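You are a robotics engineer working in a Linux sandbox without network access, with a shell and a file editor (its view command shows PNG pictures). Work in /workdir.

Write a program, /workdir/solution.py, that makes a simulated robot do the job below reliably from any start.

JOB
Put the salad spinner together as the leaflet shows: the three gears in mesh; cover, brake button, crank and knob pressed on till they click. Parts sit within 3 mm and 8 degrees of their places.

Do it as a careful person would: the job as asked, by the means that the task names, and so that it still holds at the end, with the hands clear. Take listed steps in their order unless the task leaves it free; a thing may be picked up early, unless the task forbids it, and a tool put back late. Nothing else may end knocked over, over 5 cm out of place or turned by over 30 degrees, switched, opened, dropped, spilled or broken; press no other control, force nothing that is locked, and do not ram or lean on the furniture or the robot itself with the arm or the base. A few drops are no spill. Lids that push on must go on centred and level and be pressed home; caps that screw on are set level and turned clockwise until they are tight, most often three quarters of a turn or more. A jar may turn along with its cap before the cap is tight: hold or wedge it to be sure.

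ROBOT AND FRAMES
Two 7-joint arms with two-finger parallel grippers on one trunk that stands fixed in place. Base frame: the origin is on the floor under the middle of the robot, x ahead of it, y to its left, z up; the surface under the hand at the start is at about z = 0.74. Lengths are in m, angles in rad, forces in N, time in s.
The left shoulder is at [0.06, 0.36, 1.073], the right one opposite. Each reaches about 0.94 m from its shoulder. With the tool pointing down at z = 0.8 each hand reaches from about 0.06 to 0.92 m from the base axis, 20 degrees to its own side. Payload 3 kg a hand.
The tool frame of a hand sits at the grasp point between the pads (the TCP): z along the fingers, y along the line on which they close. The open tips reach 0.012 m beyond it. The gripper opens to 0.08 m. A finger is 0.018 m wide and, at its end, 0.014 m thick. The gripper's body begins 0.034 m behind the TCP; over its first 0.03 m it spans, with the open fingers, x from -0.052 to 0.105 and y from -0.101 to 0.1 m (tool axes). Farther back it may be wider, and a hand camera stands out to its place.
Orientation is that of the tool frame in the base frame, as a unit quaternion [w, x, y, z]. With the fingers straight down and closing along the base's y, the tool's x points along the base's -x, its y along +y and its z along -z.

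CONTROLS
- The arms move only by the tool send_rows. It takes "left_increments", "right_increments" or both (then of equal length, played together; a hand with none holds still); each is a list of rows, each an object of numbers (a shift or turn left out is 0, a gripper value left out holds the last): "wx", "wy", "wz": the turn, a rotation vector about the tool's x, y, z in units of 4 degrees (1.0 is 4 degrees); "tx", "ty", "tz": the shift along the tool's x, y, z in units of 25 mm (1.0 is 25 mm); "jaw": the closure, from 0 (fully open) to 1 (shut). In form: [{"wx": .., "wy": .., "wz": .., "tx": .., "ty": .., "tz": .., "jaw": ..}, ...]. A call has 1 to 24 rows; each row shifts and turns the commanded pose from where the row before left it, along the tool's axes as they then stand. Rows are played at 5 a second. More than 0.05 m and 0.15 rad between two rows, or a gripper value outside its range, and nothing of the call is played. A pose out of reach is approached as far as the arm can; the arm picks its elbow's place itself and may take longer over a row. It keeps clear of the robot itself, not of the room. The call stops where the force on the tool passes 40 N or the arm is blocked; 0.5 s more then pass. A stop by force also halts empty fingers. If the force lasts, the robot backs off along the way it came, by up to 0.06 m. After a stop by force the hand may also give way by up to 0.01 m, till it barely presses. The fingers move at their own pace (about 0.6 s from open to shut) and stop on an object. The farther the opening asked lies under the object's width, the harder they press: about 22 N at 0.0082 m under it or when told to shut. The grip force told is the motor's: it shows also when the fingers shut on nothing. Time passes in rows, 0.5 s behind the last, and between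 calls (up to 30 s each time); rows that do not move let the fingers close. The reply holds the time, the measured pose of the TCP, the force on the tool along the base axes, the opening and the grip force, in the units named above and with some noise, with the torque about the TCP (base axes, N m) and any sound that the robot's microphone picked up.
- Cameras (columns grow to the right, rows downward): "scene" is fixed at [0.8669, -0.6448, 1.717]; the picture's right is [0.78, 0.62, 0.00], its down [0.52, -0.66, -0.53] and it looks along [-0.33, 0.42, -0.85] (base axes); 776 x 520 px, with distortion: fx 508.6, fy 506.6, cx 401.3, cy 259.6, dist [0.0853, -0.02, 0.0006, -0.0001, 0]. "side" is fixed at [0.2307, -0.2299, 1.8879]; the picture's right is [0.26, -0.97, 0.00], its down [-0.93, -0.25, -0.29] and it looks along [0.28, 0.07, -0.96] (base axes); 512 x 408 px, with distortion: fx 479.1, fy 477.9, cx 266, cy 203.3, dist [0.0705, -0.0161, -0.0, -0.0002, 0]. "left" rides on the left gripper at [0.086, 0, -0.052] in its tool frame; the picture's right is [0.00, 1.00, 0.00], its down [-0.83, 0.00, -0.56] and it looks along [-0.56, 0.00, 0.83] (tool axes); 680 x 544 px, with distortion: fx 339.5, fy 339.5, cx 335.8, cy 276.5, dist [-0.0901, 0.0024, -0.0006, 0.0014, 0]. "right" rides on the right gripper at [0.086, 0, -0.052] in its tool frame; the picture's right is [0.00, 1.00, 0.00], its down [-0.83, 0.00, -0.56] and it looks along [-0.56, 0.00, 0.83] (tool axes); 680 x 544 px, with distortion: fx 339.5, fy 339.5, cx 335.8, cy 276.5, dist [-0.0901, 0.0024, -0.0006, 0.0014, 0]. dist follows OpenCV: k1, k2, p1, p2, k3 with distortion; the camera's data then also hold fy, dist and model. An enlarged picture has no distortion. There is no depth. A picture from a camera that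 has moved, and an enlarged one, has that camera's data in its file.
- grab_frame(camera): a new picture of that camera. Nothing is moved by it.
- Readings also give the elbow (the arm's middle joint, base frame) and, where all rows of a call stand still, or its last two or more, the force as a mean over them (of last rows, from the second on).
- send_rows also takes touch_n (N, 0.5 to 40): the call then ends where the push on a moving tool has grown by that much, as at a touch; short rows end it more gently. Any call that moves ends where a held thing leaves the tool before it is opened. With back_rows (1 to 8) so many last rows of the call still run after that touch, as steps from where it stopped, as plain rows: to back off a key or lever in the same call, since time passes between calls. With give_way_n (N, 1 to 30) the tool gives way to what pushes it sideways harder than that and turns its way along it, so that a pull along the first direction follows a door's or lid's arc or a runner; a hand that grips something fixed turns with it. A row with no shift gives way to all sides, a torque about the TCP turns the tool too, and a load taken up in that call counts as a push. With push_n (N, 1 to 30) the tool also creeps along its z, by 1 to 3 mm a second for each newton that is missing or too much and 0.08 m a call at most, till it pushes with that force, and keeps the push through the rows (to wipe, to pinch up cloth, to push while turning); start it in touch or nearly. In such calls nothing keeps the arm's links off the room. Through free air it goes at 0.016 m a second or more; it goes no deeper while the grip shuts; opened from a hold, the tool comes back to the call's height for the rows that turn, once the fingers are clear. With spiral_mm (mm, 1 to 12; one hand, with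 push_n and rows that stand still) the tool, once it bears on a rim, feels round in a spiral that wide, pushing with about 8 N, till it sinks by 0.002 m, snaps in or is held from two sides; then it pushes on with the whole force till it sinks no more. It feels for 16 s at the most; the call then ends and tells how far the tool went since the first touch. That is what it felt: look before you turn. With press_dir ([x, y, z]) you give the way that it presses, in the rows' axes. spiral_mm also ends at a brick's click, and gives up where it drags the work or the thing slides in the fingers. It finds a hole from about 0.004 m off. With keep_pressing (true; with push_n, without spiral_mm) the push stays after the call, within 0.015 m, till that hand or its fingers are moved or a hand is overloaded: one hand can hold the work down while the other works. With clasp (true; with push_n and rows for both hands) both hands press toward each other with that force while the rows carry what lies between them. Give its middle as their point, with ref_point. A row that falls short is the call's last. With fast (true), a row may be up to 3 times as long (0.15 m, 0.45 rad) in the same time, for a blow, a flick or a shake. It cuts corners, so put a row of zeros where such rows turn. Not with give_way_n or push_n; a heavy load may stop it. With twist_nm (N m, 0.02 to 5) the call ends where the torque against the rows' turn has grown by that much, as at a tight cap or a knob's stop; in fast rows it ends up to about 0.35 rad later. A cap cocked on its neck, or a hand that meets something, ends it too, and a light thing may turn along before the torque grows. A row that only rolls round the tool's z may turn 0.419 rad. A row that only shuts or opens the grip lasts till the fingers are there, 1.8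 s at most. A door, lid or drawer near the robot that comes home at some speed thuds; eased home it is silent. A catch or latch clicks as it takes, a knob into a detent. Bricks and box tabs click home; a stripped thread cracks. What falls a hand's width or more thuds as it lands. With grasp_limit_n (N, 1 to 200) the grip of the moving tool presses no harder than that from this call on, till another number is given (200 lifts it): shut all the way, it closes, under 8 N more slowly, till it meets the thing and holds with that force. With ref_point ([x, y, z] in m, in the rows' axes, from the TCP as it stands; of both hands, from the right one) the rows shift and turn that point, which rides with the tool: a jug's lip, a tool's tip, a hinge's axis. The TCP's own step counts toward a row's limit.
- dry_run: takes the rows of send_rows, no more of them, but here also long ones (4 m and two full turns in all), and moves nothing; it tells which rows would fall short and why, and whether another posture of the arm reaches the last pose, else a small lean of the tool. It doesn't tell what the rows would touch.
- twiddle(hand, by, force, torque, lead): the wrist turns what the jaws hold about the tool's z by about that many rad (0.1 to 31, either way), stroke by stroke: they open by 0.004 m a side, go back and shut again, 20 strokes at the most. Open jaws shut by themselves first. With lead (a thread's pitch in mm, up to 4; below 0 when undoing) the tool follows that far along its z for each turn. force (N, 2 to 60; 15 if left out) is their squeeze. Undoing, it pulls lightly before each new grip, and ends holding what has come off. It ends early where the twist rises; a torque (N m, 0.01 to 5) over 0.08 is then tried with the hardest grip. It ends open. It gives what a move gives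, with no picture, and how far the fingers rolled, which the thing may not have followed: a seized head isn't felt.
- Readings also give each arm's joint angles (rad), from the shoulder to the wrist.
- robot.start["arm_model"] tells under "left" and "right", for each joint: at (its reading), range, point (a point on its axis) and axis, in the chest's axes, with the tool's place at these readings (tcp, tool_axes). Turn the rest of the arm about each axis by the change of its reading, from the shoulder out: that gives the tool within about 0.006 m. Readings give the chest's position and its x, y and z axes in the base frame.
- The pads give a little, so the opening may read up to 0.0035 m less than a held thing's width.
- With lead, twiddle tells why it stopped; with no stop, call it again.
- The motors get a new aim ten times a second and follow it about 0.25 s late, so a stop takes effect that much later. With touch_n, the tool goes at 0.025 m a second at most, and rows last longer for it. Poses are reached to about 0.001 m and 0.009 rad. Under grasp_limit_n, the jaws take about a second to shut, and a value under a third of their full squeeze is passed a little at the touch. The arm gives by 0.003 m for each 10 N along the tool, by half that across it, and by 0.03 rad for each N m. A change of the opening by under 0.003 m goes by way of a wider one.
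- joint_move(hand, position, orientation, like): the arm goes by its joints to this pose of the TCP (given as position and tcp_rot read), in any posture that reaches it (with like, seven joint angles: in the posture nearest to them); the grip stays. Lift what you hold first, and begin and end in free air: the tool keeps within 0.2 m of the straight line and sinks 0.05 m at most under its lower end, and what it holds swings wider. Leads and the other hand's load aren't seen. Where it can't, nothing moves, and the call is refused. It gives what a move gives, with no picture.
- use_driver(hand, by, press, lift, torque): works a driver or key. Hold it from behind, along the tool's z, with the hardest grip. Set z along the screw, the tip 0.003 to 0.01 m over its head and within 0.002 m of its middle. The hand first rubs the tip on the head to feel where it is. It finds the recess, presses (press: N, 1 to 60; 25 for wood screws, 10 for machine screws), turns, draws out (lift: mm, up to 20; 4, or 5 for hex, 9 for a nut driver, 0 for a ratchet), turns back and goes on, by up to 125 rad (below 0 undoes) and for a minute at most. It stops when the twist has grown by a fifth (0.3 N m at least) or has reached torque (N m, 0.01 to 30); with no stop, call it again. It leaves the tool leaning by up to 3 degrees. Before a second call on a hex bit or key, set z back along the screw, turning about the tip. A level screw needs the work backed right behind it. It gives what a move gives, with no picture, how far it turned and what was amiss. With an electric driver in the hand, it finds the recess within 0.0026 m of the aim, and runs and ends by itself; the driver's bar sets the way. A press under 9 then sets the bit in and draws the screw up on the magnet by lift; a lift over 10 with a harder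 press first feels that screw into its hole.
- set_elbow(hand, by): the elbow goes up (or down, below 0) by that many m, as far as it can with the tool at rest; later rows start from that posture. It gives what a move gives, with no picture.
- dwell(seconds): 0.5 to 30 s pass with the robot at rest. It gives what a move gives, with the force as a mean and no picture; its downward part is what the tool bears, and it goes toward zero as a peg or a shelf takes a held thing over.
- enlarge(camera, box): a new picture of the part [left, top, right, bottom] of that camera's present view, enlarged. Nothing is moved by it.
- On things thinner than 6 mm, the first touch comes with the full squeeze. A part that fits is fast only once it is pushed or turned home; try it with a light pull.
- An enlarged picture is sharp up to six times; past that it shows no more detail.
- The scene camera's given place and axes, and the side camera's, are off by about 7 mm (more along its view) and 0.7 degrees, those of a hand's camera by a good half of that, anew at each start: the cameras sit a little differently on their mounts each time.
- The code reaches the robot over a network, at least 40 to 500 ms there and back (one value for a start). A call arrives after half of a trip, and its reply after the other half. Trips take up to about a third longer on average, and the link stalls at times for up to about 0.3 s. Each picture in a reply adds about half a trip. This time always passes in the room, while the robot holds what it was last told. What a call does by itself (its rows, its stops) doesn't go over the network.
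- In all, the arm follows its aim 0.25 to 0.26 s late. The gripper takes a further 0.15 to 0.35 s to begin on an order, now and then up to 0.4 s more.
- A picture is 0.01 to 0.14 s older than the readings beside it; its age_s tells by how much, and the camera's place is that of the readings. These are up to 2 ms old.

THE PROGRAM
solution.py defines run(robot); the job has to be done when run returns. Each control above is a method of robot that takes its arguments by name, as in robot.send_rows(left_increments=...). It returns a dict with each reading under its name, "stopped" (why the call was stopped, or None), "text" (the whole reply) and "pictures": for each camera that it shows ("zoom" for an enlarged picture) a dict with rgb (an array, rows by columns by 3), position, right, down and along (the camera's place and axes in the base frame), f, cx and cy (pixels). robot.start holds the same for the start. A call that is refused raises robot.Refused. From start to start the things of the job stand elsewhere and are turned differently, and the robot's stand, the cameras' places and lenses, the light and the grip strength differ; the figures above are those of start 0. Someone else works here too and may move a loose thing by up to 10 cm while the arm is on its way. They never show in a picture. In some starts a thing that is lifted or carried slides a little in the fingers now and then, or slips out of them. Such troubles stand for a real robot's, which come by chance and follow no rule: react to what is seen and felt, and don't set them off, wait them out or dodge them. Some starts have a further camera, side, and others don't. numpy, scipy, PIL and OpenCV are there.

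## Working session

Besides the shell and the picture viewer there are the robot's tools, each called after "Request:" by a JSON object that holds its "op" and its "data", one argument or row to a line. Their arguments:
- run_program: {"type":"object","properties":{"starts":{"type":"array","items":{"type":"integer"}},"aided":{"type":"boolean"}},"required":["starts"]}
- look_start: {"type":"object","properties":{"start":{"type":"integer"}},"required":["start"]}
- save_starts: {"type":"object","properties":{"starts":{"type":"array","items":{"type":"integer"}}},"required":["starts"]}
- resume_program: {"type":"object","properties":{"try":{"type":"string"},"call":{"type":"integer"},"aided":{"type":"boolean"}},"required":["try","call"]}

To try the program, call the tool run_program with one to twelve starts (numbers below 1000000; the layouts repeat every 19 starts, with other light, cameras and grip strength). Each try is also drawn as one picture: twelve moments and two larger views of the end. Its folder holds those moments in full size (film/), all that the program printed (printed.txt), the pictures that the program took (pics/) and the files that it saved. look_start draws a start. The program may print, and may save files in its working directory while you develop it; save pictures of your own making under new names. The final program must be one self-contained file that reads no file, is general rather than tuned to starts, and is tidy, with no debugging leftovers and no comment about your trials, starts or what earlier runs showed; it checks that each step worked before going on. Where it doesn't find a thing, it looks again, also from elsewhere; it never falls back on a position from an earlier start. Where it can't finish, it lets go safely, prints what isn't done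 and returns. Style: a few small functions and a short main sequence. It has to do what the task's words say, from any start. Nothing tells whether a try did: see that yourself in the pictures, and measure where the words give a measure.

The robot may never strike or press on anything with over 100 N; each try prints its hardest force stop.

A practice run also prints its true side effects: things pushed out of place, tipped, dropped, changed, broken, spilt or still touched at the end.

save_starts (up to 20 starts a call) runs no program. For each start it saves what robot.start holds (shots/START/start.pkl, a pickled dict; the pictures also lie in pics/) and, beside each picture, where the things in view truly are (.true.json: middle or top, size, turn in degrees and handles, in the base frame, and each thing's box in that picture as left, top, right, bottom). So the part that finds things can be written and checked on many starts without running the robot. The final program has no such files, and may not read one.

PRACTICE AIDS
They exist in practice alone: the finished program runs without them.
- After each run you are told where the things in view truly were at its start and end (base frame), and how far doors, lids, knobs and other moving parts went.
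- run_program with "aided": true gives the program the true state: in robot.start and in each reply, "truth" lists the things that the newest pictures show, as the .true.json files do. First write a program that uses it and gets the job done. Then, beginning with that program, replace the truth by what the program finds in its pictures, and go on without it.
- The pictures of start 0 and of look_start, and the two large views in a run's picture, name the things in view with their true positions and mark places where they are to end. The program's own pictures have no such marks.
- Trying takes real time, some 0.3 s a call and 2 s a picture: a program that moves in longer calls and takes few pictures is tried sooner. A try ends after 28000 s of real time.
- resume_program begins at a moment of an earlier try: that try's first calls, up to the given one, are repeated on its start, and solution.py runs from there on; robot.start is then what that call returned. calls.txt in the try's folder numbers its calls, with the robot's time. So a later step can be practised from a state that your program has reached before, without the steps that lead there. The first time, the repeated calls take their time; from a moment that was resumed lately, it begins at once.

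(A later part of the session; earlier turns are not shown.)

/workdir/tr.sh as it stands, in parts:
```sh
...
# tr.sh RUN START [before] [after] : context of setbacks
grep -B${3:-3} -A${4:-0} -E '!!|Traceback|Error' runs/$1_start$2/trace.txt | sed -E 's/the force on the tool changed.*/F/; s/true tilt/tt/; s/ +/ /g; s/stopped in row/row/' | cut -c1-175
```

```bash
cd /workdir; cat src/k_hands.py
```

```text
# ---------------------------------------------------------------- handling

def pick(bench, arm, part, hold):
    """Takes hold of the part, after a last look that it is still there; returns its pose in the tool frame."""
    T = bench.poses[part]
    goal = T @ hold.tool
    arm.open(hold.width + 8 * MM)
    bench.travel(arm, rise(0.035) @ goal)
    view = arm.picture(bench.hints[part], part.shape.radius + 0.006)
    seen, found = fit_among(bench, part, bench.poses.pop(part), [view], reach=6 * MM, doubt=(3, 3, 1, 2, 2, 5))
    if found < SEEN:
        bench.lose(part)
    if found < SEEN or distance(seen, T) > 2.5 * MM:
        raise Setback('it is no longer where it was seen')
    arm.move(rise(0.02) @ goal, 0.03, touch_n=4)
    arm.settle(rise(0.02) @ goal)
    if not arm.move(rise(0.002) @ goal, 0.015, touch_n=3) and arm.tool[2, 3] > goal[2, 3] + 4 * MM:
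        raise Setback('a finger met something')
    arm.move(goal, 0.005, touch_n=2)
    arm.open(0)
    if abs(arm.opening + MM - hold.width) > 2.5 * MM:
        raise Setback('the fingers did not close on it')
    held = inv(arm.tool) @ T
    return pose((0, -(held @ hold.tool)[1, 3], 0)) @ held


def in_hand(arm, part, held):
    """The part's pose in the tool frame as the camera sees it now; it may have slid."""
    view = arm.picture(apply(rise(-6 * MM) @ arm.tool @ held, part.shape.middle), part.shape.radius + 0.012)
    fits = []
    for slid, swung in itertools.product((0, 6, 12, 18), (0, 12, -12)):
        guess = view.tool @ rise(PAD) @ pitch(swung * DEG) @ rise(slid * MM - PAD) @ held
        fits.append(polish(part.shape, guess, [view], reach=5 * MM, doubt=(2, 2, 2, 5, 5, 5)))
        if fits[-1][1] > SURE:
            break
    T, found = max(fits, key=second)
    if found < SEEN:
        raise Setback('it has shifted in the fingers')
    return inv(view.tool) @ T


def wiggle(arm, reach, angle):
    """Rows that move the tool once along a small figure of eight and turn it to and fro about the vertical."""
    point = arm.tool[:3, 3]
    sways = [(np.sin(a), np.sin(2 * a)) for a in np.linspace(0, 2 * np.pi, 17)[1:]]
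    return arm.rows([pose(point + (reach * u, reach * v, 0)) @ spin(angle * v) @ pose(-point) @ arm.tool
                     for u, v in sways])


def press(arm, part, goal):
    """Lowers the part till it touches and presses it home, harder only once it is nearly there; tells whether it is."""
    heard = len(arm.sounds)
    arm.move(rise(-2 * MM) @ goal, 0.006, touch_n=3)
    for force, restless in ((3, False), (4, True), (7, False), (7, True), (12, False)):
        arm.push(force, wiggle(arm, 0.8 * MM, 4 * DEG) if restless else STILL)
        gap = (arm.tool[2, 3] - goal[2, 3]) / MM
        home = ('snap' in arm.sounds[heard:] and abs(gap) < 5) if part.clicks else abs(gap) < 2.5
        if home or gap < -3 or restless and gap > (6 if part.clicks else 0):
            break
    return home


def press_on(bench, part):
    """Presses with shut fingers on a part that stands in its place but may not have clicked."""
    point = apply(bench.poses[part], np.array(part.clicks) * MM)
    arm, relief = bench.use(bench.arms_for(point)[0]), bench.relief()
    goal = min((pose(point) @ turn @ rise(0.02) @ DOWN for turn in spins(range(0, 360, 15))),
               key=lambda T: arm.strain(T) + squeeze(relief, rise(-5 * MM) @ T, 0))
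    arm.open(0)
    bench.travel(arm, goal)
    arm.move(rise(-0.012) @ goal, 0.006, touch_n=3)
    arm.push(8)
    arm.move(rise(0.02) @ goal, 0.03)
    bench.clicked.add(part)


def let_go(bench, arm, part, held):
    bench.note(part, arm.tool @ held)
    if arm.force[2] > 3:
        arm.move(rise(0.3 * MM * arm.force[2]) @ arm.tool, 0.01)
    arm.open(arm.opening + 4.5 * MM)
    arm.move(rise(0.035) @ arm.tool, 0.04)


def insert(bench, arm, part, held, turn):
    """Carries the part over its place, aims by camera and presses it home."""
    hover = rise((part.sink + 25) * MM)
    bench.travel(arm, hover @ seat_of(bench, part, turn) @ inv(held), apply(held, part.shape.cloud))
    for attempt in range(4):
        held = in_hand(arm, part, held)
        if LID in bench.stack:
            view = arm.picture(seat_of(bench, part, turn)[:3, 3], 0.065)
            view.covers.append((part.shape, view.tool @ held))
            if not follow(bench, [view], (part.base, part.mate and part.mate[0])):
                raise Setback('the spinner is no longer where it was seen')
        hidden_turn = 30 * attempt if part is DISC else 0  # the disc's hexagon socket does not show from above
        goal = seat_of(bench, part, turn + hidden_turn) @ inv(held)
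        above = rise((part.sink + 3) * MM) @ goal
        arm.move(above, 0.02, touch_n=4)
        arm.settle(above)
        if press(arm, part, goal):
            bench.clicked.add(part)
            return let_go(bench, arm, part, held)
        arm.move(hover @ goal, 0.02)
    raise Setback('it would not go on')


def set_down(bench, arm, part, held, rest):
    goal = rest @ inv(held)
    bench.travel(arm, rise(0.025) @ goal, apply(held, part.shape.cloud))
    arm.move(rise(-0.008) @ goal, 0.008, touch_n=2)
    let_go(bench, arm, part, held)
    del bench.poses[part]


def free_hand(bench, arm, part, held, width):
    """After a setback: sets the part down if it is still held, and lifts the hand clear."""
    if held is not None and arm.opening > 4 * MM:
        hold, relief = Hold(inv(held), arm.opening), bench.relief()
        try:
            way = choose(arm, arm.tool @ held, [(0, hold)], rests(bench, part, relief), relief)
            if way:
                return set_down(bench, arm, part, held, way[1])
            arm.move(rise(TABLE - arm.tool[2, 3]) @ arm.tool, 0.015, touch_n=3)
        except Setback:
            pass
    if held is not None:
        bench.lose(part)
    if arm.opening < width + 4 * MM:
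        arm.open(width + 8 * MM)
    arm.move(rise(0.05) @ arm.tool, 0.04)


def transfer(bench, part):
    """Takes the part to its place or, if no hold allows that, to a free spot from where one does."""
    arm, hold, goal, turn = plan(bench, part)
    held, grasp = None, bench.poses[part] @ hold.tool
    try:
        held = pick(bench, arm, part, hold)
        if turn is None:
            set_down(bench, arm, part, held, goal)
        else:
            insert(bench, arm, part, held, turn)
    except Setback:
        bench.mishaps.append(grasp)
        free_hand(bench, arm, part, held, hold.width)
        raise


# ---------------------------------------------------------------- the job

def take_stock(bench):
    """Charts the table, calibrates the hand cameras and finds the parts; the bowl once more at the end."""
    survey(bench)
    chart(bench)
    for arm in bench.arms:
        calibrate(bench, arm)
    chart(bench)
    find(bench, BOWL)
    for part in (DISC, LID, BASKET, LARGE, IDLER, BUTTON, SMALL, COVER, CRANK, KNOB):
        if part not in bench.poses:
            with contextlib.suppress(Setback, Stuck):  # it is looked for again when its turn comes
                find(bench, part)
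    find(bench, BOWL)


def advance(bench, part):
    """Takes the next step with this part; tells whether none was left to take."""
    T = bench.poses[part] if part in bench.poses else find(bench, part)
    if distance(T, seat_of(bench, part, 0)) > 0.04 or not part.clicks:
        bench.clicked.discard(part)
    seated, clicked = in_place(bench, part), part in bench.clicked
    if part.base not in bench.stack and T[2, 3] < TABLE + 0.025:
        fit(bench, part.base)
    elif not (seated or clicked):
        transfer(bench, part)
    elif part.clicks and not (seated and clicked):
        press_on(bench, part)
    else:
        return True
    return False


def fit(bench, part):
    """Puts the part in its place and sees that it sits there; tries again after setbacks."""
    for attempt in range(13):
        try:
            if attempt:
                inspect(bench, part)
            if advance(bench, part):
                bench.stack.append(part)
                return
        except Setback as setback:
            print(f'{part.name}: {setback}')
    raise Stuck(f'the {part.name} would not go into its place')


def secure(bench):
    """Presses the parts that click on once more if one was heard to come loose."""
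    if any('pop' in arm.sounds for arm in bench.arms):
        for part in (COVER, BUTTON, CRANK, KNOB):
            press_on(bench, part)


def run(robot):
    bench = Bench(robot)
    try:
        take_stock(bench)
        for part in STEPS:
            fit(bench, part)
        secure(bench)
        print('The salad spinner is put together.')
    except (Setback, Stuck) as trouble:
        missing = [part.name for part in STEPS if part not in bench.stack]
        print(f'Stopped because {trouble}. Not fitted: {", ".join(missing) or "nothing"}.')
    for arm in bench.arms:
        with contextlib.suppress(Setback):
            bench.park(arm)
```

```bash
cd /workdir; cat src/e_arm.py src/h_bench.py
```

```text
# ---------------------------------------------------------------- the arms

DOWN = pitch(np.pi)
MOUNT = pose((0.086, 0, -0.052), (0, -34.21 * DEG, 0)) @ spin(90 * DEG)  # the camera in the tool frame
PAD = 3.5 * MM  # the pads' middle lies so far beyond the TCP
ROW, STILL = ('tx', 'ty', 'tz', 'wx', 'wy', 'wz'), ({},) * 8


def fingers(opening, spare):
    """Both fingers as solids in the tool frame, drawn wider by spare (mm)."""
    g = opening / 2 / MM
    outlines = [SQUARE * (half + spare, (thick + spare) / 2) + (0, g + (thick + spare) / 2)
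                for half, thick in ((10.5, 29), (10.5, 28), (9, 15))]
    return [loft(outlines, (-36, -19, 12), turn=turn) for turn in (0, np.pi)]


@functools.lru_cache
def hand_cloud(opening, spare=0.0):
    """Points on the hand in the tool frame; it is drawn wider by spare (mm), and by thrice that behind the fingers."""
    def solid(*sections):
        outlines = [SQUARE * (np.array([(x1 - x0) / 2, y]) + 3 * spare) + ((x0 + x1) / 2, 0)
                    for x0, x1, y, _ in sections]
        return loft(outlines, [z + 2 * spare for *_, z in sections])

    body = solid((-38, 38, 102, -150), (-25, 25, 102, -105), (-20, 20, 101, -35))
    box = solid((-52, 0, 19, -86), (-52, 0, 19, -45))
    camera = solid((20, 100, 16, -92), (68, 110, 16, -66), (91, 102, 16, -50))
    wrist = lathe([(-280, 48 + 3 * spare), (-108, 48 + 3 * spare)], sides=16)
    return np.concatenate([surface(finger, 2.5 * MM) for finger in fingers(opening, spare)]
                          + [surface(piece, 7 * MM) for piece in (body, box, camera, wrist)])


def eased(rows):
    """Shares of a move's way, one for each row; the move would take so many rows at full speed."""
    for count in itertools.count(1):
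        steps = np.minimum(1, (np.minimum(np.arange(count), np.arange(count)[::-1]) + 1) / 3)
        if steps.sum() >= rows:
            return np.cumsum(steps) / steps.sum()


def viewpoint(point, heading, elevation, away):
    """The tool's pose from which its camera looks at the point."""
    T = pose(point, (0, 0, heading)) @ pitch(elevation - 55.79 * DEG) @ DOWN
    return T @ pose(-apply(MOUNT, (0, 0, away)))


class Arm:
    """One arm: its latest readings, its reach and its moves."""

    def __init__(self, robot, side):
        self.robot, self.side = robot, side
        self.sign = 1 if side == 'left' else -1
        self.shoulder = np.array(robot.start['chest position']) + robot.start['arm_model'][side]['point'][0]
        self.mount, self.grey, self.sounds = MOUNT, None, ''
        self.lens = robot.start['pictures'][side]
        self.read(robot.start)

    def read(self, reply):
        w, x, y, z = reply[self.side + '_tcp_rot']
        self.tool = pose(reply[self.side + '_position'], Rotation.from_quat([x, y, z, w]).as_rotvec())
        self.opening = reply[self.side + '_opening']
        angles = reply[self.side + '_joint angles']
        self.wound, self.stretched = abs(angles[2]) > 75 * DEG, angles[3] < 25 * DEG
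        self.force = np.array(reply.get(self.side + '_mean force', reply[self.side + '_wrist_force']))
        self.sounds += reply.get('heard') or ''

    def easy_heading(self, T):
        x, y, _ = T[:3, 3] - self.shoulder
        return np.arctan2(y, x) - self.sign * 45 * DEG

    def heading(self, T):
        """The tool's turn about the vertical, counted within the range that the wrist allows."""
        return self.easy_heading(T) + wrap(yaw_of(T @ DOWN) - self.easy_heading(T))

    def strain(self, T):
        """A cost that is near 0 for an easy pose and infinite for one out of reach."""
        z = T[:3, 2]
        flange = T[:3, 3] - 0.207 * z - self.shoulder
        wrist = flange - 0.088 * unit(flange - z * (flange @ z))
        stretch, twist = np.linalg.norm(wrist), abs(self.heading(T) - self.easy_heading(T))
        if not 0.235 < stretch < 0.705 or twist > 150 * DEG:
            return np.inf
        forearm = np.arcsin(wrist[2] / stretch) - np.arccos((stretch ** 2 + 0.0476) / (0.7856 * stretch)) - 12 * DEG
        bend = forearm + np.arctan2(z[:2] @ -unit(wrist[:2]), -z[2]) + 90 * DEG
        if bend < -22 * DEG:
            return np.inf
        nearest_limit = max(0, (stretch - 0.62) / 0.06, (0.32 - stretch) / 0.06, -bend / (12 * DEG))
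        return nearest_limit ** 2 + (twist / (110 * DEG)) ** 4

    def between(self, A, B, shares):
        """Poses on the straight way from A to B, which turns through the wrist's range."""
        ends = np.array([[*T[:3, 3], self.heading(T), *turn_of(spin(-self.heading(T)) @ T @ DOWN)] for T in (A, B)])
        steps = ends[0] + np.outer(shares, ends[1] - ends[0])
        return [pose(s[:3], (0, 0, s[3])) @ pose(turn=s[4:]) @ DOWN for s in steps]

    def rows(self, poses):
        steps = [inv(A) @ B for A, B in zip([self.tool, *poses], poses)]
        return [dict(zip(ROW, np.r_[S[:3, 3] / 0.025, turn_of(S) / (4 * DEG)].tolist())) for S in steps]

    def call(self, control, **arguments):
        try:
            return getattr(self.robot, control)(**arguments)
        except self.robot.Refused as refusal:
            raise Setback(f'{control} was refused: {refusal}') from refusal

    def reaches(self, *goals):
        poses = [T for A, B in zip([self.tool, *goals], goals) for T in self.between(A, B, np.arange(1, 7) / 6)]
        return 'fall short' not in self.call('dry_run', **{self.side + '_increments': self.rows(poses)})['text']

    def send(self, rows, **options):
        """Plays the rows; tells whether they ran to their end."""
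        for start in range(0, len(rows), 24):
            reply = self.call('send_rows', **{self.side + '_increments': rows[start:start + 24]}, **options)
            self.read(reply)
            if 'left the tool' in str(reply['stopped']):
                raise Setback('it slipped out of the fingers')
            if reply['stopped']:
                return False
        return True

    def shares(self, A, B, speed):
        turn = abs(self.heading(B) - self.heading(A)) + angle_between(A[:3, 2], B[:3, 2])
        return eased(5 * max(distance(A, B) / speed, turn / min(0.7, 8 * speed)))

    def move(self, goal, speed=0.2, **options):
        return self.send(self.rows(self.between(self.tool, goal, self.shares(self.tool, goal, speed))), **options)

    def settle(self, goal, within=0.4 * MM):
        """Small corrections till the measured pose is at the goal."""
        for _ in range(4):
            if distance(self.tool, goal) < within and angle_of(inv(goal) @ self.tool) < 0.4 * DEG:
                break
            self.move(goal, speed=0.01)

    def unwind(self):
        """Returns to the usual posture, elbow up, with the tool where it is."""
        x, y, z, w = Rotation.from_matrix(self.tool[:3, :3]).as_quat().tolist()
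        with contextlib.suppress(Setback):
            self.read(self.call('joint_move', hand=self.side, position=self.tool[:3, 3].tolist(),
                                orientation=[w, x, y, z], like=[-0.5, 0.2, -0.2, 2.0, 0.0, 1.0, -0.7]))

    def draw_back(self):
        """Brings the hand a little nearer to the shoulder, on the level."""
        self.move(pose(0.06 * unit((self.shoulder - self.tool[:3, 3]) * (1, 1, 0))) @ self.tool, 0.025, touch_n=5)

    def push(self, force, rows=STILL):
        """Presses straight down with this force while the rows play."""
        self.send(list(rows), push_n=force, press_dir=[float(x) for x in -self.tool[2, :3]])

    def open(self, width):
        self.send([{'jaw': float(np.clip(1 - width / 0.08, 0, 1))}])

    def picture(self, point, radius):
        """An enlarged picture of the ball with this middle and radius."""
        x, y, depth = apply(inv(self.tool @ self.mount), point)
        f, (height, width) = self.lens['f'], self.lens['rgb'].shape[:2]
        half = np.clip(f * radius * np.hypot(np.hypot(x, y), depth) / depth ** 2, height / 12, height / 2 - 1)
        half = half * np.array([width / height, 1])
        middle = self.lens['cx'] + f * x / depth, self.lens['cy'] + f * y / depth
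        middle = np.clip(middle, half, (width, height) - half)
        reply = self.call('enlarge', camera=self.side, box=[int(v) for v in (*middle - half, *middle + half)])
        return View(reply['pictures']['zoom'], self)
# ---------------------------------------------------------------- what is known of the table, and moving over it

class Relief:
    """The height of the highest thing over each square millimetre of the table."""

    def __init__(self, boards, clouds):
        self.fine = np.full(np.rint(EXTENT / MM).astype(int), TABLE, np.float32)
        for corners in boards:
            cv2.fillConvexPoly(self.fine, np.int32((corners - CORNER)[:, ::-1] / MM), TABLE + BOARD)
        for cloud in clouds:
            np.maximum.at(self.fine, self.cells(cloud), cloud[:, 2].astype(np.float32))
        self.fine = cv2.morphologyEx(self.fine, cv2.MORPH_CLOSE, np.ones((5, 5)))
        self.wide = cv2.dilate(self.fine, np.ones((21, 21)))

    def cells(self, points):
        return tuple(np.clip(np.rint((points[:, :2] - CORNER) / MM).astype(int), 0, np.array(self.fine.shape) - 1).T)

    def room(self, T, cloud, wide=False):
        """How far the cloud, at the pose T, could sink before it met something; wide: with 1 cm to spare all round."""
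        points = apply(T, cloud)
        return (points[:, 2] - (self.wide if wide else self.fine)[self.cells(points)]).min()


class Bench:
    """The arms, and all that has been seen on the table."""

    def __init__(self, robot):
        self.arms = [Arm(robot, side) for side in ('left', 'right')]
        self.active = self.arms[0]
        self.views, self.boards, self.leaflet = [], [], None
        self.poses = {}  # of the parts whose places are known
        self.hints = {}  # where parts were last
        self.stack = [BOWL]
        self.clicked = set()
        self.mishaps = []  # the tool's poses in holds that came to nothing

    def clouds(self, without=None):
        """Points on all the known things."""
        clouds = [apply(T, part.shape.cloud) for part, T in self.poses.items() if part is not without]
        return clouds if self.leaflet is None else [*clouds, apply(self.leaflet, LEAFLET.cloud)]

    def relief(self, without=None):
        return Relief(self.boards, self.clouds(without))

    def note(self, part, T):
        self.poses[part], self.hints[part] = T, apply(T, part.shape.middle)

    def lose(self, part):
        """Forgets where the part was, and the survey that showed it there."""
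        self.poses.pop(part, None)
        self.hints.pop(part, None)
        self.views = []

    def mishaps_at(self, T):
        return sum(distance(M, T) < 0.01 and angle_of(inv(M) @ T) < 20 * DEG for M in self.mishaps)

    def park(self, arm):
        goal = pose((0.5, 0.72 * arm.sign, TABLE + 0.31)) @ DOWN
        if distance(arm.tool, goal) > 0.02:
            self.travel(arm, goal)
        if arm.wound:
            arm.unwind()

    def use(self, arm):
        """Gets this arm ready and the other out of its way."""
        for each in self.arms:
            if each is not arm or arm.wound:
                self.park(each)
        self.active = arm
        return arm

    def arms_for(self, *points):
        """The arms, first the one that reaches all these points best."""
        def stretch(arm):
            return [np.linalg.norm((point - arm.shoulder)[:2]) for point in points]
        return sorted(self.arms, key=lambda arm: (stretch(arm)[0] > 0.82, max(stretch(arm))))

    def travel(self, arm, goal, load=None):
        """Goes up, across and gently down to the goal. A load (points in the tool frame) is carried low."""
        relief, start = self.relief(), arm.tool
        cloud = hand_cloud(round(arm.opening, 2), 1.0)
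        relief.wide = np.maximum(relief.wide, TABLE + (0.08 if load is None else 0.035))
        if load is not None:
            cloud = np.concatenate([cloud, load[::5]])
        shares = np.r_[0, arm.shares(start, goal, 0.2)]
        steps = np.arange(0, len(shares) - 0.9, 0.25)
        way = arm.between(start, goal, np.interp(steps, range(len(shares)), shares))
        least = np.array([T[2, 3] - relief.room(T, cloud, wide=True) + (0.014 if load is None else 0.025) for T in way])
        heights = [(least - 0.025 * np.maximum(0, np.abs(steps - row) - 1)).max() for row in range(len(shares))]
        way = [rise(max(0, z - T[2, 3])) @ T for z, T in zip(heights, way[::4])]
        free = arm.send(arm.rows([*arm.between(start, way[0], arm.shares(start, way[0], 0.1)), *way[1:]]))
        if free and distance(way[-1], goal) > 3 * MM:
            arm.settle(way[-1], 2 * MM)
            free = arm.move(goal, 0.04, touch_n=5)
        if not free or distance(arm.tool, goal) > 0.02:
            if arm.stretched:
                arm.draw_back()
            raise Setback('the way was blocked')

    def look(self, arm, point, radius, target=None, shots=((65, 1), (48, 1))):
        """Enlarged pictures of the ball at this point from different sides, one for each (elevation, distance)."""
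        relief, views = self.relief(without=target), []
        if arm.opening < 0.075:
            arm.open(0.08)

        def cost(T):
            if arm.strain(T) == np.inf or relief.room(T, hand_cloud(0.08, 1.0), wide=True) < 0.02:
                return np.inf
            sight = unit((T @ MOUNT)[:3, 3] - point)
            hidden = relief.room(pose(point), np.outer(np.linspace(0.6 * radius, 0.2, 80), sight), wide=True) < 0
            alike = sum(max(0, 1 - angle_between(sight, view.T[:3, 3] - point) / (45 * DEG)) for view in views)
            return arm.strain(T) + 3 * hidden + 6 * alike + len(arm.shares(arm.tool, T, 0.2)) / 20

        for elevation, factor in shots:
            options, away = [], max(0.21, 2.3 * radius) * factor
            for heading, steeper, farther in itertools.product(range(-180, 180, 20), (-12, 0, 15), (1, 1.3, 1.7)):
                T = viewpoint(point, heading * DEG, (elevation + steeper) * DEG, away * farther)
                options.append((cost(T) + abs(steeper) / 10 + 3 * (farther - 1), T))
            goal = next((T for price, T in sorted(options, key=first)[:10] if price < np.inf and arm.reaches(T)), None)
            if goal is None:
                raise Setback('there is no place to look from')
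            self.travel(arm, goal)
            views.append(arm.picture(point, radius))
        return views
```

```bash
cd /workdir; cat src/d_parts.py; cat exp7.py; cat devwrap.py
```

```text
# ---------------------------------------------------------------- the parts (measures in mm)

SQUARE = np.array([(-1, -1), (1, -1), (1, 1), (-1, 1)])
IDLER_AT, LARGE_AT, SOCKET_AT = (15.8, 19.08), (46, 0), (-54, 0)


def toothed(count, phase):
    """A gear's body and its teeth, which are bevelled on both faces."""
    radius = 1.1 * count
    root, tip = radius - 3.05, radius + 1.87
    full = [(root, -1.6), (radius, -1.33), (tip, -0.42), (tip, 0.42), (radius, 1.33), (root, 1.6)]
    ridge = [(min(x, tip - 0.9), np.sign(y) * 0.15) for x, y in full]
    teeth = [loft([ridge, full, full, ridge], (0, 1.55, 7.45, 9), turn=phase * DEG + 2 * np.pi * k / count)
             for k in range(count)]
    return [lathe([(0, radius - 2.75), (9, radius - 2.75)]), *teeth]


def circle(height, radius, at=(0, 0), sides=96):
    return lathe([(height, radius)], at, sides)


def lid_shape():
    solids = [lathe([(0, 70), (6.1, 70)]), lathe([(6.1, 87), (9.4, 87)], sides=96), lathe([(9.4, 11), (19.9, 11)]),
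              lathe([(9.4, 9), (17.75, 9)], SOCKET_AT)]
    for at in (IDLER_AT, LARGE_AT):
        solids += [lathe([(9.4, 8), (19.9, 8)], at, 32), lathe([(19.9, 3.43), (28.2, 3.43), (31, 1.9)], at, 20)]
    for x, y in SQUARE:
        clip = [SQUARE * 3.66, SQUARE * 3.66, SQUARE * 2.5 - (1.2 * x, 1.2 * y)]
        solids.append(loft(clip, (9.4, 12.9, 16.4), (28 + 45.8 * x, 34.77 * y)))
    return Shape(solids, [circle(19.9, 6.75, sides=24), circle(17.75, 6.2, SOCKET_AT, 24)], step=2)


def spins(degrees):
    return [spin(a * DEG) for a in degrees]


def grip(height, width, angles=None, x=0, roll=0):
    """A way to hold a part: the pads' middle, its width there, and the tool's turns (None: any) about its axis."""
    return pose((x * MM, 0, height * MM), (roll * DEG, 0, 0)), width * MM, angles


def turned_over(height, about=0):
    """The pose of a part this high after half a turn round a level axis that points this way (degrees)."""
    return pose((0, 0, height * MM), np.pi * spin(about * DEG)[:3, 0])


@dataclass(eq=False)
class Part:
    name: str
    shape: Shape
    marks: list  # its look from afar: patches (hue, radius, height) and rings (None, radius, height)
    turns: range = (0,)  # turns to try in a search
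    twins: list = (np.eye(4),)  # poses in which it looks nearly the same
    most_tilt: float = 180  # the largest tilt to try in a search
    grips: list = ()
    base: object = None  # the part that it sits on,
    seat: tuple = (0, 0, 0)  # where on it,
    fits: range = range(0, 360, 30)  # and with which turns
    mate: tuple = None  # the part that sets its turn: (part, ratio of their turns, step at which that repeats)
    sink: float = 12  # how far it slides on
    clicks: tuple = None  # where to press it, if it clicks on


BOWL = Part(
    'bowl',
    Shape([lathe([(4.5, 16), (7.7, 16)]), lathe([(7.7, 4.8), (13, 4.8), (17.8, 2.1)], sides=20)],
          [circle(87.75, 84.95), circle(87.75, 81.9), circle(0.6, 53.5), circle(0.6, 60.3)], step=2.5),
    marks=[(None, 84, 88), (None, 57, 1), (None, 16, 7)], most_tilt=10)
BASKET = Part(
    'basket',
    Shape([lathe([(0, 16.1), (2.5, 16.1)]), lathe([(9, 10.9), (57.5, 10.9)]),
           lathe([(57.5, 7.9), (64.2, 7.9), (67.8, 5.8)], sides=6)],
          [circle(64, 74.05), circle(64, 71.62), circle(13.5, 65.9),
           *(circle(2.75, r, sides=32) for r in (25.7, 28.1, 37.6, 40, 50.6, 53))], step=2.5),
    marks=[(None, 73, 64), (None, 50, 5)], twins=spins(range(0, 60, 6)),
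    grips=[grip(54, 21.8)], base=BOWL, seat=(0, 0, 8.3))
DISC = Part(
    'disc',
    Shape([lathe([(7.9, 68.9), (10.75, 68.9)], sides=96), lathe([(0, 14.65), (13.4, 14.65)]),
           lathe([(13.4, 6.3), (34.3, 6.3), (35, 5.3)], sides=24),
           lathe([(35, 3.5), (42.5, 3.5), (45.7, 2.2)], sides=4)], step=1.5, hue='green'),
    marks=[('green', 69, 10)], twins=spins(range(0, 90, 6)),
    grips=[grip(25, 12.6)], base=BASKET, seat=(0, 0, 57.7), fits=range(0, 360, 60))
LID = Part(
    'lid', lid_shape(),
    marks=[(None, 87, 9), (None, 10, 18)], twins=spins(range(0, 360, 4)),
    grips=[grip(19, 22, range(5, 360, 15))], base=DISC, seat=(0, 0, 15.5), fits=range(0, 360, 90), sink=31)
SMALL = Part(
    'small gear',
    Shape(toothed(10, 14.37), [circle(0, 5.2, sides=4), circle(9, 3.96, sides=4)] * 2, step=0.8, hue='red'),
    marks=[('red', 12, 7)], turns=range(0, 36, 9), most_tilt=90,
    twins=[T @ S for T in (np.eye(4), turned_over(9, 14.37)) for S in spins(range(0, 180, 36))],
    grips=[grip(z, 25, np.arange(14.37, 360, 36)) for z in (9.5, -0.5)],
    base=LID, seat=(0, 0, 20), fits=(0, 180), mate=(DISC, 1, 90))
IDLER = Part(
    'idler gear',
    Shape(toothed(12, 5.37), [circle(0, 5.1, sides=24), circle(9, 3.8, sides=24)] * 2, step=0.8, hue='blue'),
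    marks=[('blue', 14, 7)], turns=range(0, 30, 10), most_tilt=90, twins=(np.eye(4), turned_over(9, 5.37)),
    grips=[grip(z, 29.5, np.arange(5.37, 360, 15)) for z in (9.5, -0.5)],
    base=LID, seat=(*IDLER_AT, 20), mate=(SMALL, -10 / 12, 30))
LARGE = Part(
    'large gear',
    Shape([*toothed(20, 8.13), lathe([(9, 6.43), (28.7, 6.43), (29.1, 5.7)], sides=24),
           lathe([(29.1, 3.93), (37.7, 3.93), (40.1, 2.4)], sides=4)], hue='yellow'),
    marks=[('yellow', 23, 10)], turns=range(0, 18, 6), twins=spins(range(0, 90, 18)),
    grips=[grip(20, 12.9), grip(4.5, 47.2)],
    base=LID, seat=(*LARGE_AT, 20), fits=range(0, 360, 90), mate=(IDLER, -12 / 20, 18))
COVER = Part(
    'cover',
    Shape([lathe([(27.05, 12.05), (37, 12.05), (38.1, 11.2)], (-12.1, 0))], [circle(27.05, 7.3, (18, 0), 24)],
          clear=[block(-52.45, 52.45, -41.42, 41.42, 0, 27.05)], step=2, hue='green'),
    marks=[('green', 12, 35)], turns=range(0, 360, 15), twins=spins((0, 180)),
    grips=[grip(36.5, 24, x=-12.1)], base=LID, seat=(28, 0, 9.4), fits=(0,), sink=27, clicks=(0, 28, 27))
BUTTON = Part(
    'brake button',
    Shape([lathe([(0, 4.05), (1.5, 4.8), (8.36, 4.8)], sides=24), lathe([(8.36, 10.85), (20, 10.85), (22.1, 8.8)])],
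          step=0.8, hue='red'),
    marks=[('red', 12, 16)], twins=(np.eye(4), turned_over(30.46)),
    grips=[grip(17.5, 21.7), grip(11, 22, (0, 180), roll=90)],
    base=LID, seat=(*SOCKET_AT, 9.5), sink=9, clicks=(0, 0, 22))
CRANK = Part(
    'crank',
    Shape([lathe([(0, 11), (12.8, 11)]), block(0, 36, -7.5, 7.5, 0, 7.4), lathe([(0, 9), (8.26, 9)], (36, 0), 32),
           lathe([(8.26, 3.9), (23.8, 3.9), (25.85, 2.1)], (36, 0), 20)],
          [circle(z, 4.34, sides=4) for z in (0, 12.8)], hue='green'),
    marks=[('green', 18, 8)], turns=range(0, 360, 15), twins=spins(range(0, 360, 3)),
    grips=[grip(9.5, 22, (-15, 0, 15, 165, 180, 195)), grip(19, 7.8, x=36), grip(6.4, 12.8, (0, 180), roll=90)],
    base=LARGE, seat=(0, 0, 29.1), fits=range(0, 360, 90), clicks=(0, 0, 13))
KNOB = Part(
    'knob',
    Shape([lathe([(0, 10), (3.7, 12), (24.9, 12), (27.7, 9.4)])],
          [circle(0, 4.2, sides=24), circle(19.3, 12, sides=40)], step=0.8),
    marks=[(None, 13, 18)], twins=(np.eye(4), turned_over(27.7)),
    grips=[grip(16, 24), grip(13.85, 27.7, (0, 180), roll=90)],
    base=CRANK, seat=(36, 0, 8.26), sink=18, clicks=(0, 0, 28))

STEPS = BASKET, DISC, LID, SMALL, IDLER, LARGE, COVER, BUTTON, CRANK, KNOB
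LEAFLET = Shape([loft([SQUARE * (96, 210) + (96, 0), SQUARE * (2, 210) + (155, 0)], (0, 265))], step=3)


# ---- experiment: forced slips in the real sequence
_rng=[None]; _dropped=set(); _tr=Bench.travel; _send=Arm.send
def _travel(s,arm,goal,load=None):
    if _rng[0] is None: _rng[0]=np.random.default_rng(int(abs(_D['robot'].start['pictures']['scene']['position'][0]*1e6)))
    st=_D['stage'][-1]; arm._slip=None
    if load is not None and st.startswith('insert') and st not in _dropped:
        _dropped.add(st)
        if _rng[0].random()<{"insert basket":.4,"insert disc":.6,"insert lid":1}[st]: arm._slip=_rng[0].uniform(.6,1)
    return _tr(s,arm,goal,load)
def _sendx(s,rows,**k):
    u=getattr(s,'_slip',None)
    if u is None: return _send(s,rows,**k)
    s._slip=None; n=max(3,int(u*len(rows))); rows=[dict(r) for r in rows[:n]]
    rows[-2]['jaw']=float(max(0,1-(s.opening+.012)/.08))
    _say('FORCED SLIP',_D['stage'][-1],'u %.2f'%u)
    _send(s,rows); _send(s,[{}]*4); _say('   at',s.tool[:3,3]*1000,'bowl',_D['bench'].hints[BOWL]*1000); s.open(0)
    raise Setback('it slipped out of the fingers (forced)')
Bench.travel=_travel; Arm.send=_sendx
_fit7=fit
def fit(bench,part):
    if part is SMALL: raise Stuck('experiment over')
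    return _fit7(bench,part)
# ---- dev only: tracing
import time,traceback,pickle
np.set_printoptions(precision=1,suppress=True,linewidth=200)
_NAMES={'lid':'spinner lid','disc':'drive disc','bowl':'spinner bowl','basket':'spinner basket','cover':'gear cover','knob':'spinner knob','crank':'spinner crank'}
_D=dict(robot=None,clock=0,truth={},f=None,stage=[],t0=time.time())
def _S(T): return f'{T[:3,3]*1000} yaw {yaw_of(T)/DEG:.1f} tilt {tilt_of(T)/DEG:.1f}'
def _say(*a):
    print(f"{_D['clock']:5.0f} #{len(_D['robot'].log)-1:<4d}",*a,file=_D['f'],flush=True)
def _err(part,T):
    t=_D['truth'].get(_NAMES.get(part.name,part.name))
    return '' if t is None else f"| err {(apply(T,part.shape.middle)-t['centre'])*1000} true tilt {t['tilt']:.0f} yaw {t['yaw']:.0f}"
class _Logged:
    def __init__(s,robot):
        s._r=robot; s.start=robot.start; s.Refused=robot.Refused; s.log=[('start',{},s._strip(robot.start),None)]
    def _strip(s,r):
        q={k:v for k,v in r.items() if k!='pictures'}
        q['pictures']={c:{k:v for k,v in p.items() if k!='rgb'} for c,p in r.get('pictures',{}).items()}
        for t in r.get('truth',[]): _D['truth'][t['name']]=t
        _D['clock']=r.get('clock',_D['clock'])
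        return q
    def __getattr__(s,n):
        f=getattr(s._r,n)
        def g(**k):
            r=f(**k); s.log.append((n,k,s._strip(r),_D['stage'][-1] if _D['stage'] else None))
            if n=='dry_run' and 'fall short' in r['text']: _say('   dry:',r['text'][:150].replace('\n',' '))
            if r.get('heard'): _say('   HEARD',r['heard'])
            if r.get('stopped') and not _D['stage'][-1].startswith('press'): _say('   stopped in',_D['stage'][-1],':',r['stopped'][:110])
            if n=='send_rows' and _D['stage'][-1].startswith('press'):
                sd='left' if 'left_increments' in k else 'right'
                _say('   push',k.get('push_n','touch'),'off',(np.array(r[sd+'_position'])-_D['goal'][:3,3])*1000,'F',r.get(sd+'_mean force',r[sd+'_wrist_force']),'open',r[sd+'_opening'],(r['stopped'] or '')[:50])
            return r
        return g
def _wrap(name,after=None,before=None,stage=True):
    f=globals()[name]
    def g(*a,**k):
        part=next((x for x in a if isinstance(x,Part)),None)
        if stage: _D['stage'].append(name+(' '+part.name if part else ''))
        if before: before(*a,**k)
        t=time.process_time()
        try: r=f(*a,**k)
        except (Setback,Stuck) as e:
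            if name in('transfer','find','inspect','calibrate'): _say('!!',name,part and part.name,e)
            raise
        finally:
            if stage: _D['stage'].pop()
        _D['dt']=time.process_time()-t
        if after: after(r,*a,**k)
        return r
    globals()[name]=g
_FITS=[]
def _keep(kind,part,T,views,r,k): _FITS.append((kind,part.name,T,[(v.call,v.arm.side,v.arm.mount) for v in views],r,k,{p.name:P for p,P in _D['bench'].poses.items()}))
_vi=View.__init__
def _vinit(s,*a): _vi(s,*a); s.call=len(_D['robot'].log)-1
View.__init__=_vinit
_wrap('survey',lambda r,b,*a:_say('survey done'),lambda b,*a:_D.update(bench=b))
_wrap('chart',lambda r,b:_say('chart',len(b.boards),b.leaflet is not None and _S(b.leaflet)))
_wrap('calibrate',lambda r,b,a:_say('calib',a.side,(inv(MOUNT)@a.mount)[:3,3]*1000,turn_of(inv(MOUNT)@a.mount)/DEG,[(p.name,_err(p,T)) for p,T in b.poses.items()][-1]))
_wrap('search',lambda r,p,v,s:(_keep('search',p,s,v,r,{}),_say('search',p.name,v[0].arm.side[0],_S(r[0]),'q %.2f %.0fs'%(r[1],_D['dt']),_err(p,r[0]))),stage=False)
_wrap('find')
_wrap('fit_among',lambda r,b,p,T,v,**k:(_keep('among',p,T,v,r,k),_say('  fit',p.name,len(v),'moved',(r[0][:3,3]-T[:3,3])*1000,'yaw %.1f tilt %.1f q %.2f'%(yaw_of(r[0]@inv(T))/DEG,tilt_of(r[0])/DEG,r[1]),_err(p,r[0]))),stage=False)
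_wrap('choose',lambda r,arm,T,h,*a:_say('choose',arm.side,len(h),r and 'tool tilt %.0f lean %.0f head %.0f -> %s head %.0f turn %s'%(tilt_of(T@r[0].tool@DOWN)/DEG,tilt_of(r[0].tool@DOWN)/DEG,arm.heading(T@r[0].tool)/DEG,_S(r[1]),arm.heading(r[1]@r[0].tool)/DEG,r[2]),r and r[0].tool[:3,3]*1000,'%.0fs'%_D['dt']))
_wrap('pick',lambda r,b,arm,p,h:_say('picked',p.name,'opening %.1f'%(arm.opening*1000),'off',(r@h.tool)[:3,3]*1000))
_pol=polish
def polish(shape,T,views,*a,**k):
    r=_pol(shape,T,views,*a,**k); _D['q']=r[1]; return r
_wrap('in_hand',lambda r,arm,p,h:_say('  in hand moved',(r[:3,3]-h[:3,3])*1000,turn_of(r@inv(h))/DEG,'q %.2f'%_D['q'],_err(p,arm.tool@r)))
_wrap('press',lambda r,*a:_say('  press',r),lambda arm,p,g:(_D.update(goal=g),_say('  pre off',(arm.tool[:3,3]-g[:3,3])*1000,turn_of(arm.tool@inv(g))/DEG)))
_wrap('press_on',None,lambda b,p:_say('!! press_on',p.name))
_wrap('in_place',lambda r,b,p:r and _say('in place',p.name,r,(b.poses[p][:3,3]-seat_of(b,p,0)[:3,3])*1000,'rel yaw %.1f'%(yaw_of(inv(seat_of(b,p,0))@b.poses[p])/DEG)),stage=False)
for _n in('inspect','transfer','insert','set_down','free_hand','let_go'): _wrap(_n)
_wrap('fit',None,lambda b,p:_say('=====',p.name))
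def _verdict(r):
    t={t['name']:t for t in r.dwell(seconds=1).get('truth',[])}
    if not t: return
    t={**_D['truth'],**t}; out=[]
    def P(p):
        x=t[_NAMES.get(p.name,p.name)]; return pose(x['centre'],(0,0,x['yaw']*DEG))@pose(-p.shape.middle),x['tilt']
    for p in STEPS:
        base=BOWL if p is LID else p.base; seat=(0,0,82) if p is LID else p.seat
        out.append('%s %.1f/%d'%(p.name[:3],np.linalg.norm((inv(P(base)[0])@P(p)[0])[:3,3]*1000-seat),P(p)[1]))
    _say('VERDICT',' '.join(out),'sounds',[a.sounds for a in _D['bench'].arms])
_run=run
def run(robot):
    _D['f']=open('trace.txt','w'); _D['robot']=r=_Logged(robot); _D['stage'].append('main')
    try:
        _run(r); _verdict(r)
        if '_extra' in globals() and KNOB in _D['bench'].stack: _extra(r)
    except Exception: traceback.print_exc(); traceback.print_exc(file=_D['f'])
    finally:
        _say('END real %.0f'%(time.time()-_D['t0'])); pickle.dump(r.log,open('log.pkl','wb')); pickle.dump(_FITS,open('fits.pkl','wb'))
```

```bash
cd /workdir; for s in 64 65; do echo == $s; tail -45 runs/016_start$s/trace.txt | sed -E 's/the force on the tool changed.*/F/; s/true tilt/tt/; s/ +/ /g; s/stopped in row/row/' | cut -c1-175; done
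```

```text
== 64
 276 #117 ===== basket
 283 #119 choose left 367 tool tilt 0 lean 0 head -52 -> [594.5 -37.1 748.5] yaw 29.0 tilt 0.0 head -62 turn 30 [ 0. 0. 57.5] 0s
 288 #122 fit basket 1 moved [-0.1 0.3 0.2] yaw -0.3 tilt 0.1 q 0.64 | err [ 0.5 -0.3 -0.3] tt 0 yaw 158
 301 #130 picked basket opening 21.1 off [-0.4 -0. -0.2]
 314 #137 in hand moved [ 0.1 0.4 -0.3] [-0.1 0.5 -0.5] q 0.50 | err [ 0.3 0.4 -0.7] tt 0 yaw 149
 321 #142 pre off [-1. 0.7 14.9] [-0.1 -0.3 0. ]
 325 #143 push touch off [ 0.4 -0.3 1.8] F [-0.2, 0.5, 0.3] open 0.0211 row 16 (left hand): the force on the to
 327 #144 push 3 off [-1. -1.1 -0.7] F [0.39, 0.89, 1.83] open 0.0211 
 327 #144 press True
 339 #153 fit basket 2 moved [ 0.2 0.2 -0.3] yaw 0.3 tilt 0.1 q 0.69 | err [ 0.7 0.7 -0.6] tt 0 yaw 148
 339 #153 in place basket True [-0.9 -1.2 -1. ] rel yaw 30.5
 339 #153 ===== disc
 339 #154 choose left 317 tool tilt 0 lean 0 head -55 -> [593.7 -38.2 805.2] yaw -30.4 tilt 0.0 head -84 turn 300 [ 0. 0. 28.5] 0s
 349 #158 fit disc 1 moved [-0.1 0.1 -0.2] yaw -0.4 tilt 0.1 q 0.79 | err [-0.2 -0.3 -0.4] tt 0 yaw -90
 361 #166 picked disc opening 12.1 off [0.1 0. 1.2]
 361 #166 FORCED SLIP insert disc u 0.95
 366 #168 at [592.6 -25.1 871.8] bowl [594.5 -37.2 784.3]
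 372 #171 !! transfer disc it slipped out of the fingers (forced)
 386 #178 fit basket 2 moved [-0.2 -0.5 0.4] yaw 0.3 tilt 0.2 q 0.25 | err [ 0.6 0.2 -0.2] tt 0 yaw 148
 394 #184 search basket r [652.9 -39.2 855.7] yaw 0.9 tilt 136.8 q 0.12 20s | err [36.8 1.9 49. ] tt 0 yaw 148
 443 #198 survey done
 456 #204 search basket r [593.2 -38.8 747.7] yaw 11.5 tilt 0.3 q 0.22 20s | err [ 0.3 0.3 -0.4] tt 0 yaw 148
 484 #210 search basket r [274.4 1.7 760.6] yaw 36.2 tilt 44.0 q 0.19 20s | err [-342.2 40.8 3. ] tt 0 yaw 148
 511 #216 search basket r [552.6 77.5 724.6] yaw 42.5 tilt 80.9 q 0.28 20s | err [-40.5 150. -52.1] tt 0 yaw 148
 547 #224 search basket l [263.4 278.6 748.8] yaw 17.3 tilt 75.4 q 0.14 19s | err [-296.8 318.2 -24.6] tt 0 yaw 148
 574 #230 search basket l [534.4 414.8 765.3] yaw 57.9 tilt 89.0 q 0.27 20s | err [-58.7 419.9 -16.1] tt 0 yaw 148
 601 #236 search basket l [395.1 288.6 848.8] yaw 7.5 tilt 61.4 q 0.13 24s | err [-168.2 325.6 83. ] tt 0 yaw 148
 654 #250 survey done
 668 #256 search basket r [ 246.7 -216.6 831.9] yaw 20.8 tilt 48.1 q 0.29 22s | err [-371.5 -177.6 72.6] tt 0 yaw 148
 699 #262 search basket r [542.2 -78.9 798.6] yaw 37.8 tilt 89.2 q 0.12 23s | err [-26.9 -15.9 17.1] tt 0 yaw 148
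 740 #270 search basket l [389.1 284.2 779.8] yaw 7.1 tilt 48.4 q 0.07 22s | err [-228.4 316.7 20.3] tt 0 yaw 148
 779 #278 search basket r [220.9 157.1 762.8] yaw 54.6 tilt 47.8 q 0.10 21s | err [-347.4 200.5 3.6] tt 0 yaw 148
 779 #279 dry: right hand would fall short: row 4, 5, 6 (row 4: joint 2, 4 at its end (1 is at the shoulder); short by 0.034 m and 0.087 rad; another posture of the 
 779 #280 dry: right hand would fall short: row 4, 5, 6 (row 4: the arm would meet the robot's body; short by 0.06 m and 0.175 rad; another posture of the arm reache
 779 #281 dry: right hand would fall short: row 4, 5, 6 (row 4: the arm would meet the robot's body; short by 0.049 m and 0.105 rad; another posture of the arm reach
 779 #282 dry: right hand would fall short: row 4, 5, 6 (row 4: the arm would meet the robot's body; short by 0.075 m and 0.262 rad; another posture of the arm reach
 779 #283 dry: right hand would fall short: row 3, 4, 5, 6 (row 3: joint 2, 4 at its end (1 is at the shoulder); short by 0.096 m and 0.14 rad; another posture of th
 779 #284 dry: right hand would fall short: row 3, 4, 5, 6 (row 3: joint 2, 4 at its end (1 is at the shoulder); short by 0.073 m and 0.122 rad; another posture of t
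 779 #285 dry: right hand would fall short: row 3, 4, 5, 6 (row 3: joint 2, 4 at its end (1 is at the shoulder); short by 0.039 m and 0.087 rad; another posture of t
 779 #286 dry: right hand would fall short: row 4, 5, 6 (row 4: joint 2, 4 at its end (1 is at the shoulder); short by 0.093 m and 0.279 rad; another posture of the 
 813 #293 search basket r [ 702.5 -779.3 818.1] yaw 51.2 tilt 89.7 q 0.16 20s | err [ 127.7 -711.7 36.3] tt 0 yaw 148
 813 #293 !! find basket the basket is nowhere to be seen
 813 #293 !! inspect disc the basket is nowhere to be seen
 839 #295 VERDICT bas 1.4/0 dis 20.5/10 lid 217.7/0 sma 565.6/0 idl 487.5/0 lar 294.1/0 cov 255.5/10 bra 228.6/0 cra 289.8/0 kno 137.6/0 sounds ['', '']
 839 #295 END real 1397
== 65
 654 #312 search disc r [ 755.1 -149.5 862.5] yaw 31.9 tilt 89.4 q 0.15 14s | err [ 52.3 -97.1 32.8] tt 8 yaw -150
 677 #318 search disc r [651.4 -0.3 869.9] yaw -10.3 tilt 145.7 q 0.18 14s | err [-22.4 64. 21. ] tt 8 yaw -150
 722 #332 survey done
 732 #338 search disc r [678.5 -49.8 809.1] yaw 8.8 tilt 7.1 q 0.28 16s | err [-0.7 0.5 1.8] tt 8 yaw -150
 759 #344 search disc r [762.9 -18. 722.5] yaw -1.8 tilt 91.7 q 0.12 14s | err [ 63. 23.7 -108.1] tt 8 yaw -150
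 780 #350 search disc r [633.2 -40.3 879.2] yaw 3.0 tilt 147.3 q 0.16 18s | err [-41.5 1.6 30. ] tt 8 yaw -150
 813 #357 search disc l [696.8 -42.6 808.8] yaw 30.6 tilt 151.9 q 0.18 17s | err [ 17. 21.2 -41.3] tt 8 yaw -150
 843 #364 search disc r [ 568.7 -107.5 886.5] yaw 60.8 tilt 99.3 q 0.22 17s | err [-94. -68.9 52.8] tt 8 yaw -150
 875 #370 search lid r [ 186.2 -214.8 758.1] yaw 159.7 tilt 47.6 q 0.28 44s | err [-524.2 -87.8 -70.4] tt 19 yaw -68
 912 #376 search lid r [ 281.3 -419.6 850.5] yaw 74.0 tilt 112.3 q 0.13 43s | err [-430.7 -286.5 5.6] tt 19 yaw -68
 951 #382 search lid r [148.4 264.2 628.8] yaw 144.2 tilt 73.8 q 0.17 42s | err [-565.5 391.2 -205.9] tt 19 yaw -68
 992 #388 search lid r [ 365.5 -601.2 836.4] yaw -122.7 tilt 76.5 q 0.16 41s | err [-334.3 -459.2 1.1] tt 19 yaw -68
 1038 #396 search lid r [ 187.8 -408.8 791.4] yaw 5.4 tilt 107.3 q 0.13 43s | err [-496.7 -284.3 -52.2] tt 19 yaw -68
 1084 #404 search lid l [333.8 445.3 779.8] yaw 165.5 tilt 34.3 q 0.12 42s | err [-365.8 563.6 -46.4] tt 19 yaw -68
 1146 #419 survey done
 1160 #425 search lid r [ 368.4 -314. 834.9] yaw 58.8 tilt 103.5 q 0.13 45s | err [-345.3 -190.3 -7.8] tt 19 yaw -68
 1199 #431 search lid r [ 359.7 -612.3 883.4] yaw -170.1 tilt 84.8 q 0.21 39s | err [-324.8 -480.1 45.8] tt 19 yaw -68
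 1238 #437 search lid r [ 697. -121.4 823.6] yaw -68.3 tilt 19.5 q 0.69 2s | err [-0.8 0.6 -0.8] tt 19 yaw -68
 1238 #438 choose right 197 tool tilt 20 lean 0 head -3 -> [ 660. -262. 752.] yaw -60.0 tilt 0.0 head 5 turn None [ 0. 0. 22.5] 1s
 1247 #441 fit lid 1 moved [ 0.3 -0.1 0.7] yaw 0.0 tilt 19.5 q 0.70 | err [-0.5 0.5 -0.1] tt 19 yaw -68
 1258 #449 picked lid opening 21.4 off [-0.3 -0. -0.2]
 1270 #454 stopped in set_down lid : row 16 (right hand): F
 1282 #463 fit basket 2 moved [ 0.1 -0.2 0.2] yaw -0.8 tilt 0.1 q 0.73 | err [-0.4 0.1 0.3] tt 0 yaw 91
 1290 #469 search lid r [ 660.7 -260.5 752. ] yaw -55.9 tilt 0.1 q 0.73 2s | err [-0.2 0.5 -0.5] tt 0 yaw -56
 1290 #469 ===== disc
 1290 #469 !! transfer disc there is no way to take hold of it
 1305 #475 fit basket 2 moved [ 0.1 0.9 -0. ] yaw -0.2 tilt 0.5 q 0.28 | err [-0.3 0.9 0.3] tt 0 yaw 91
 1312 #481 search basket r [718.9 -36.3 839.2] yaw -19.3 tilt 150.4 q 0.24 20s | err [23.2 7.7 27.7] tt 0 yaw 91
 1362 #495 survey done
 1375 #501 search basket r [710.7 -49.7 846.5] yaw -13.0 tilt 149.9 q 0.26 20s | err [14.9 -5.7 35.2] tt 0 yaw 91
 1405 #507 search basket r [ 556.3 -765.4 784.9] yaw 35.6 tilt 75.5 q 0.28 17s | err [ -89.9 -719.5 11.4] tt 0 yaw 91
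 1432 #513 search basket r [552.8 138.9 778.2] yaw 15.4 tilt 95.6 q 0.25 20s | err [-92.5 184.3 -7.1] tt 0 yaw 91
 1467 #521 search basket l [496. 380.7 845.8] yaw 0.7 tilt 63.1 q 0.10 20s | err [-152.9 429.4 79.2] tt 0 yaw 91
 1500 #528 search basket r [ 511.8 -388.2 810.3] yaw -11.5 tilt 60.7 q 0.11 20s | err [-137.8 -339.9 44.9] tt 0 yaw 91
 1552 #542 survey done
 1565 #548 search basket r [679. -45.2 748.2] yaw 29.2 tilt 0.8 q 0.22 21s | err [-0.5 0.9 0.1] tt 0 yaw 91
 1597 #554 search basket r [ 198.6 -219.9 781.9] yaw 45.2 tilt 134.6 q 0.27 20s | err [-456.2 -173.9 -23.9] tt 0 yaw 91
 1636 #563 search basket l [421. 345.3 756.2] yaw -1.3 tilt 120.0 q 0.12 19s | err [-287.1 387.8 -42.7] tt 0 yaw 91
 1672 #571 search basket r [274. 226.6 788.1] yaw 20.5 tilt 56.9 q 0.24 18s | err [-433.4 272.6 24.6] tt 0 yaw 91
 1705 #579 search basket l [560.3 337.9 749.4] yaw 4.1 tilt 75.1 q 0.09 19s | err [-151.4 385.6 -23.9] tt 0 yaw 91
 1737 #586 search basket r [ 520.4 -328.7 829.2] yaw 26.9 tilt 148.3 q 0.07 21s | err [-175.3 -289. 18.4] tt 0 yaw 91
 1737 #586 !! find basket the basket is nowhere to be seen
 1737 #586 !! inspect disc the basket is nowhere to be seen
 1765 #588 VERDICT bas 0.0/0 dis 0.3/0 lid 226.6/0 sma 535.8/0 idl 218.2/0 lar 719.4/30 cov 233.5/8 bra 142.6/0 cra 658.0/0 kno 163.1/0 sounds ['thud', '']
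 1765 #588 END real 2315
```

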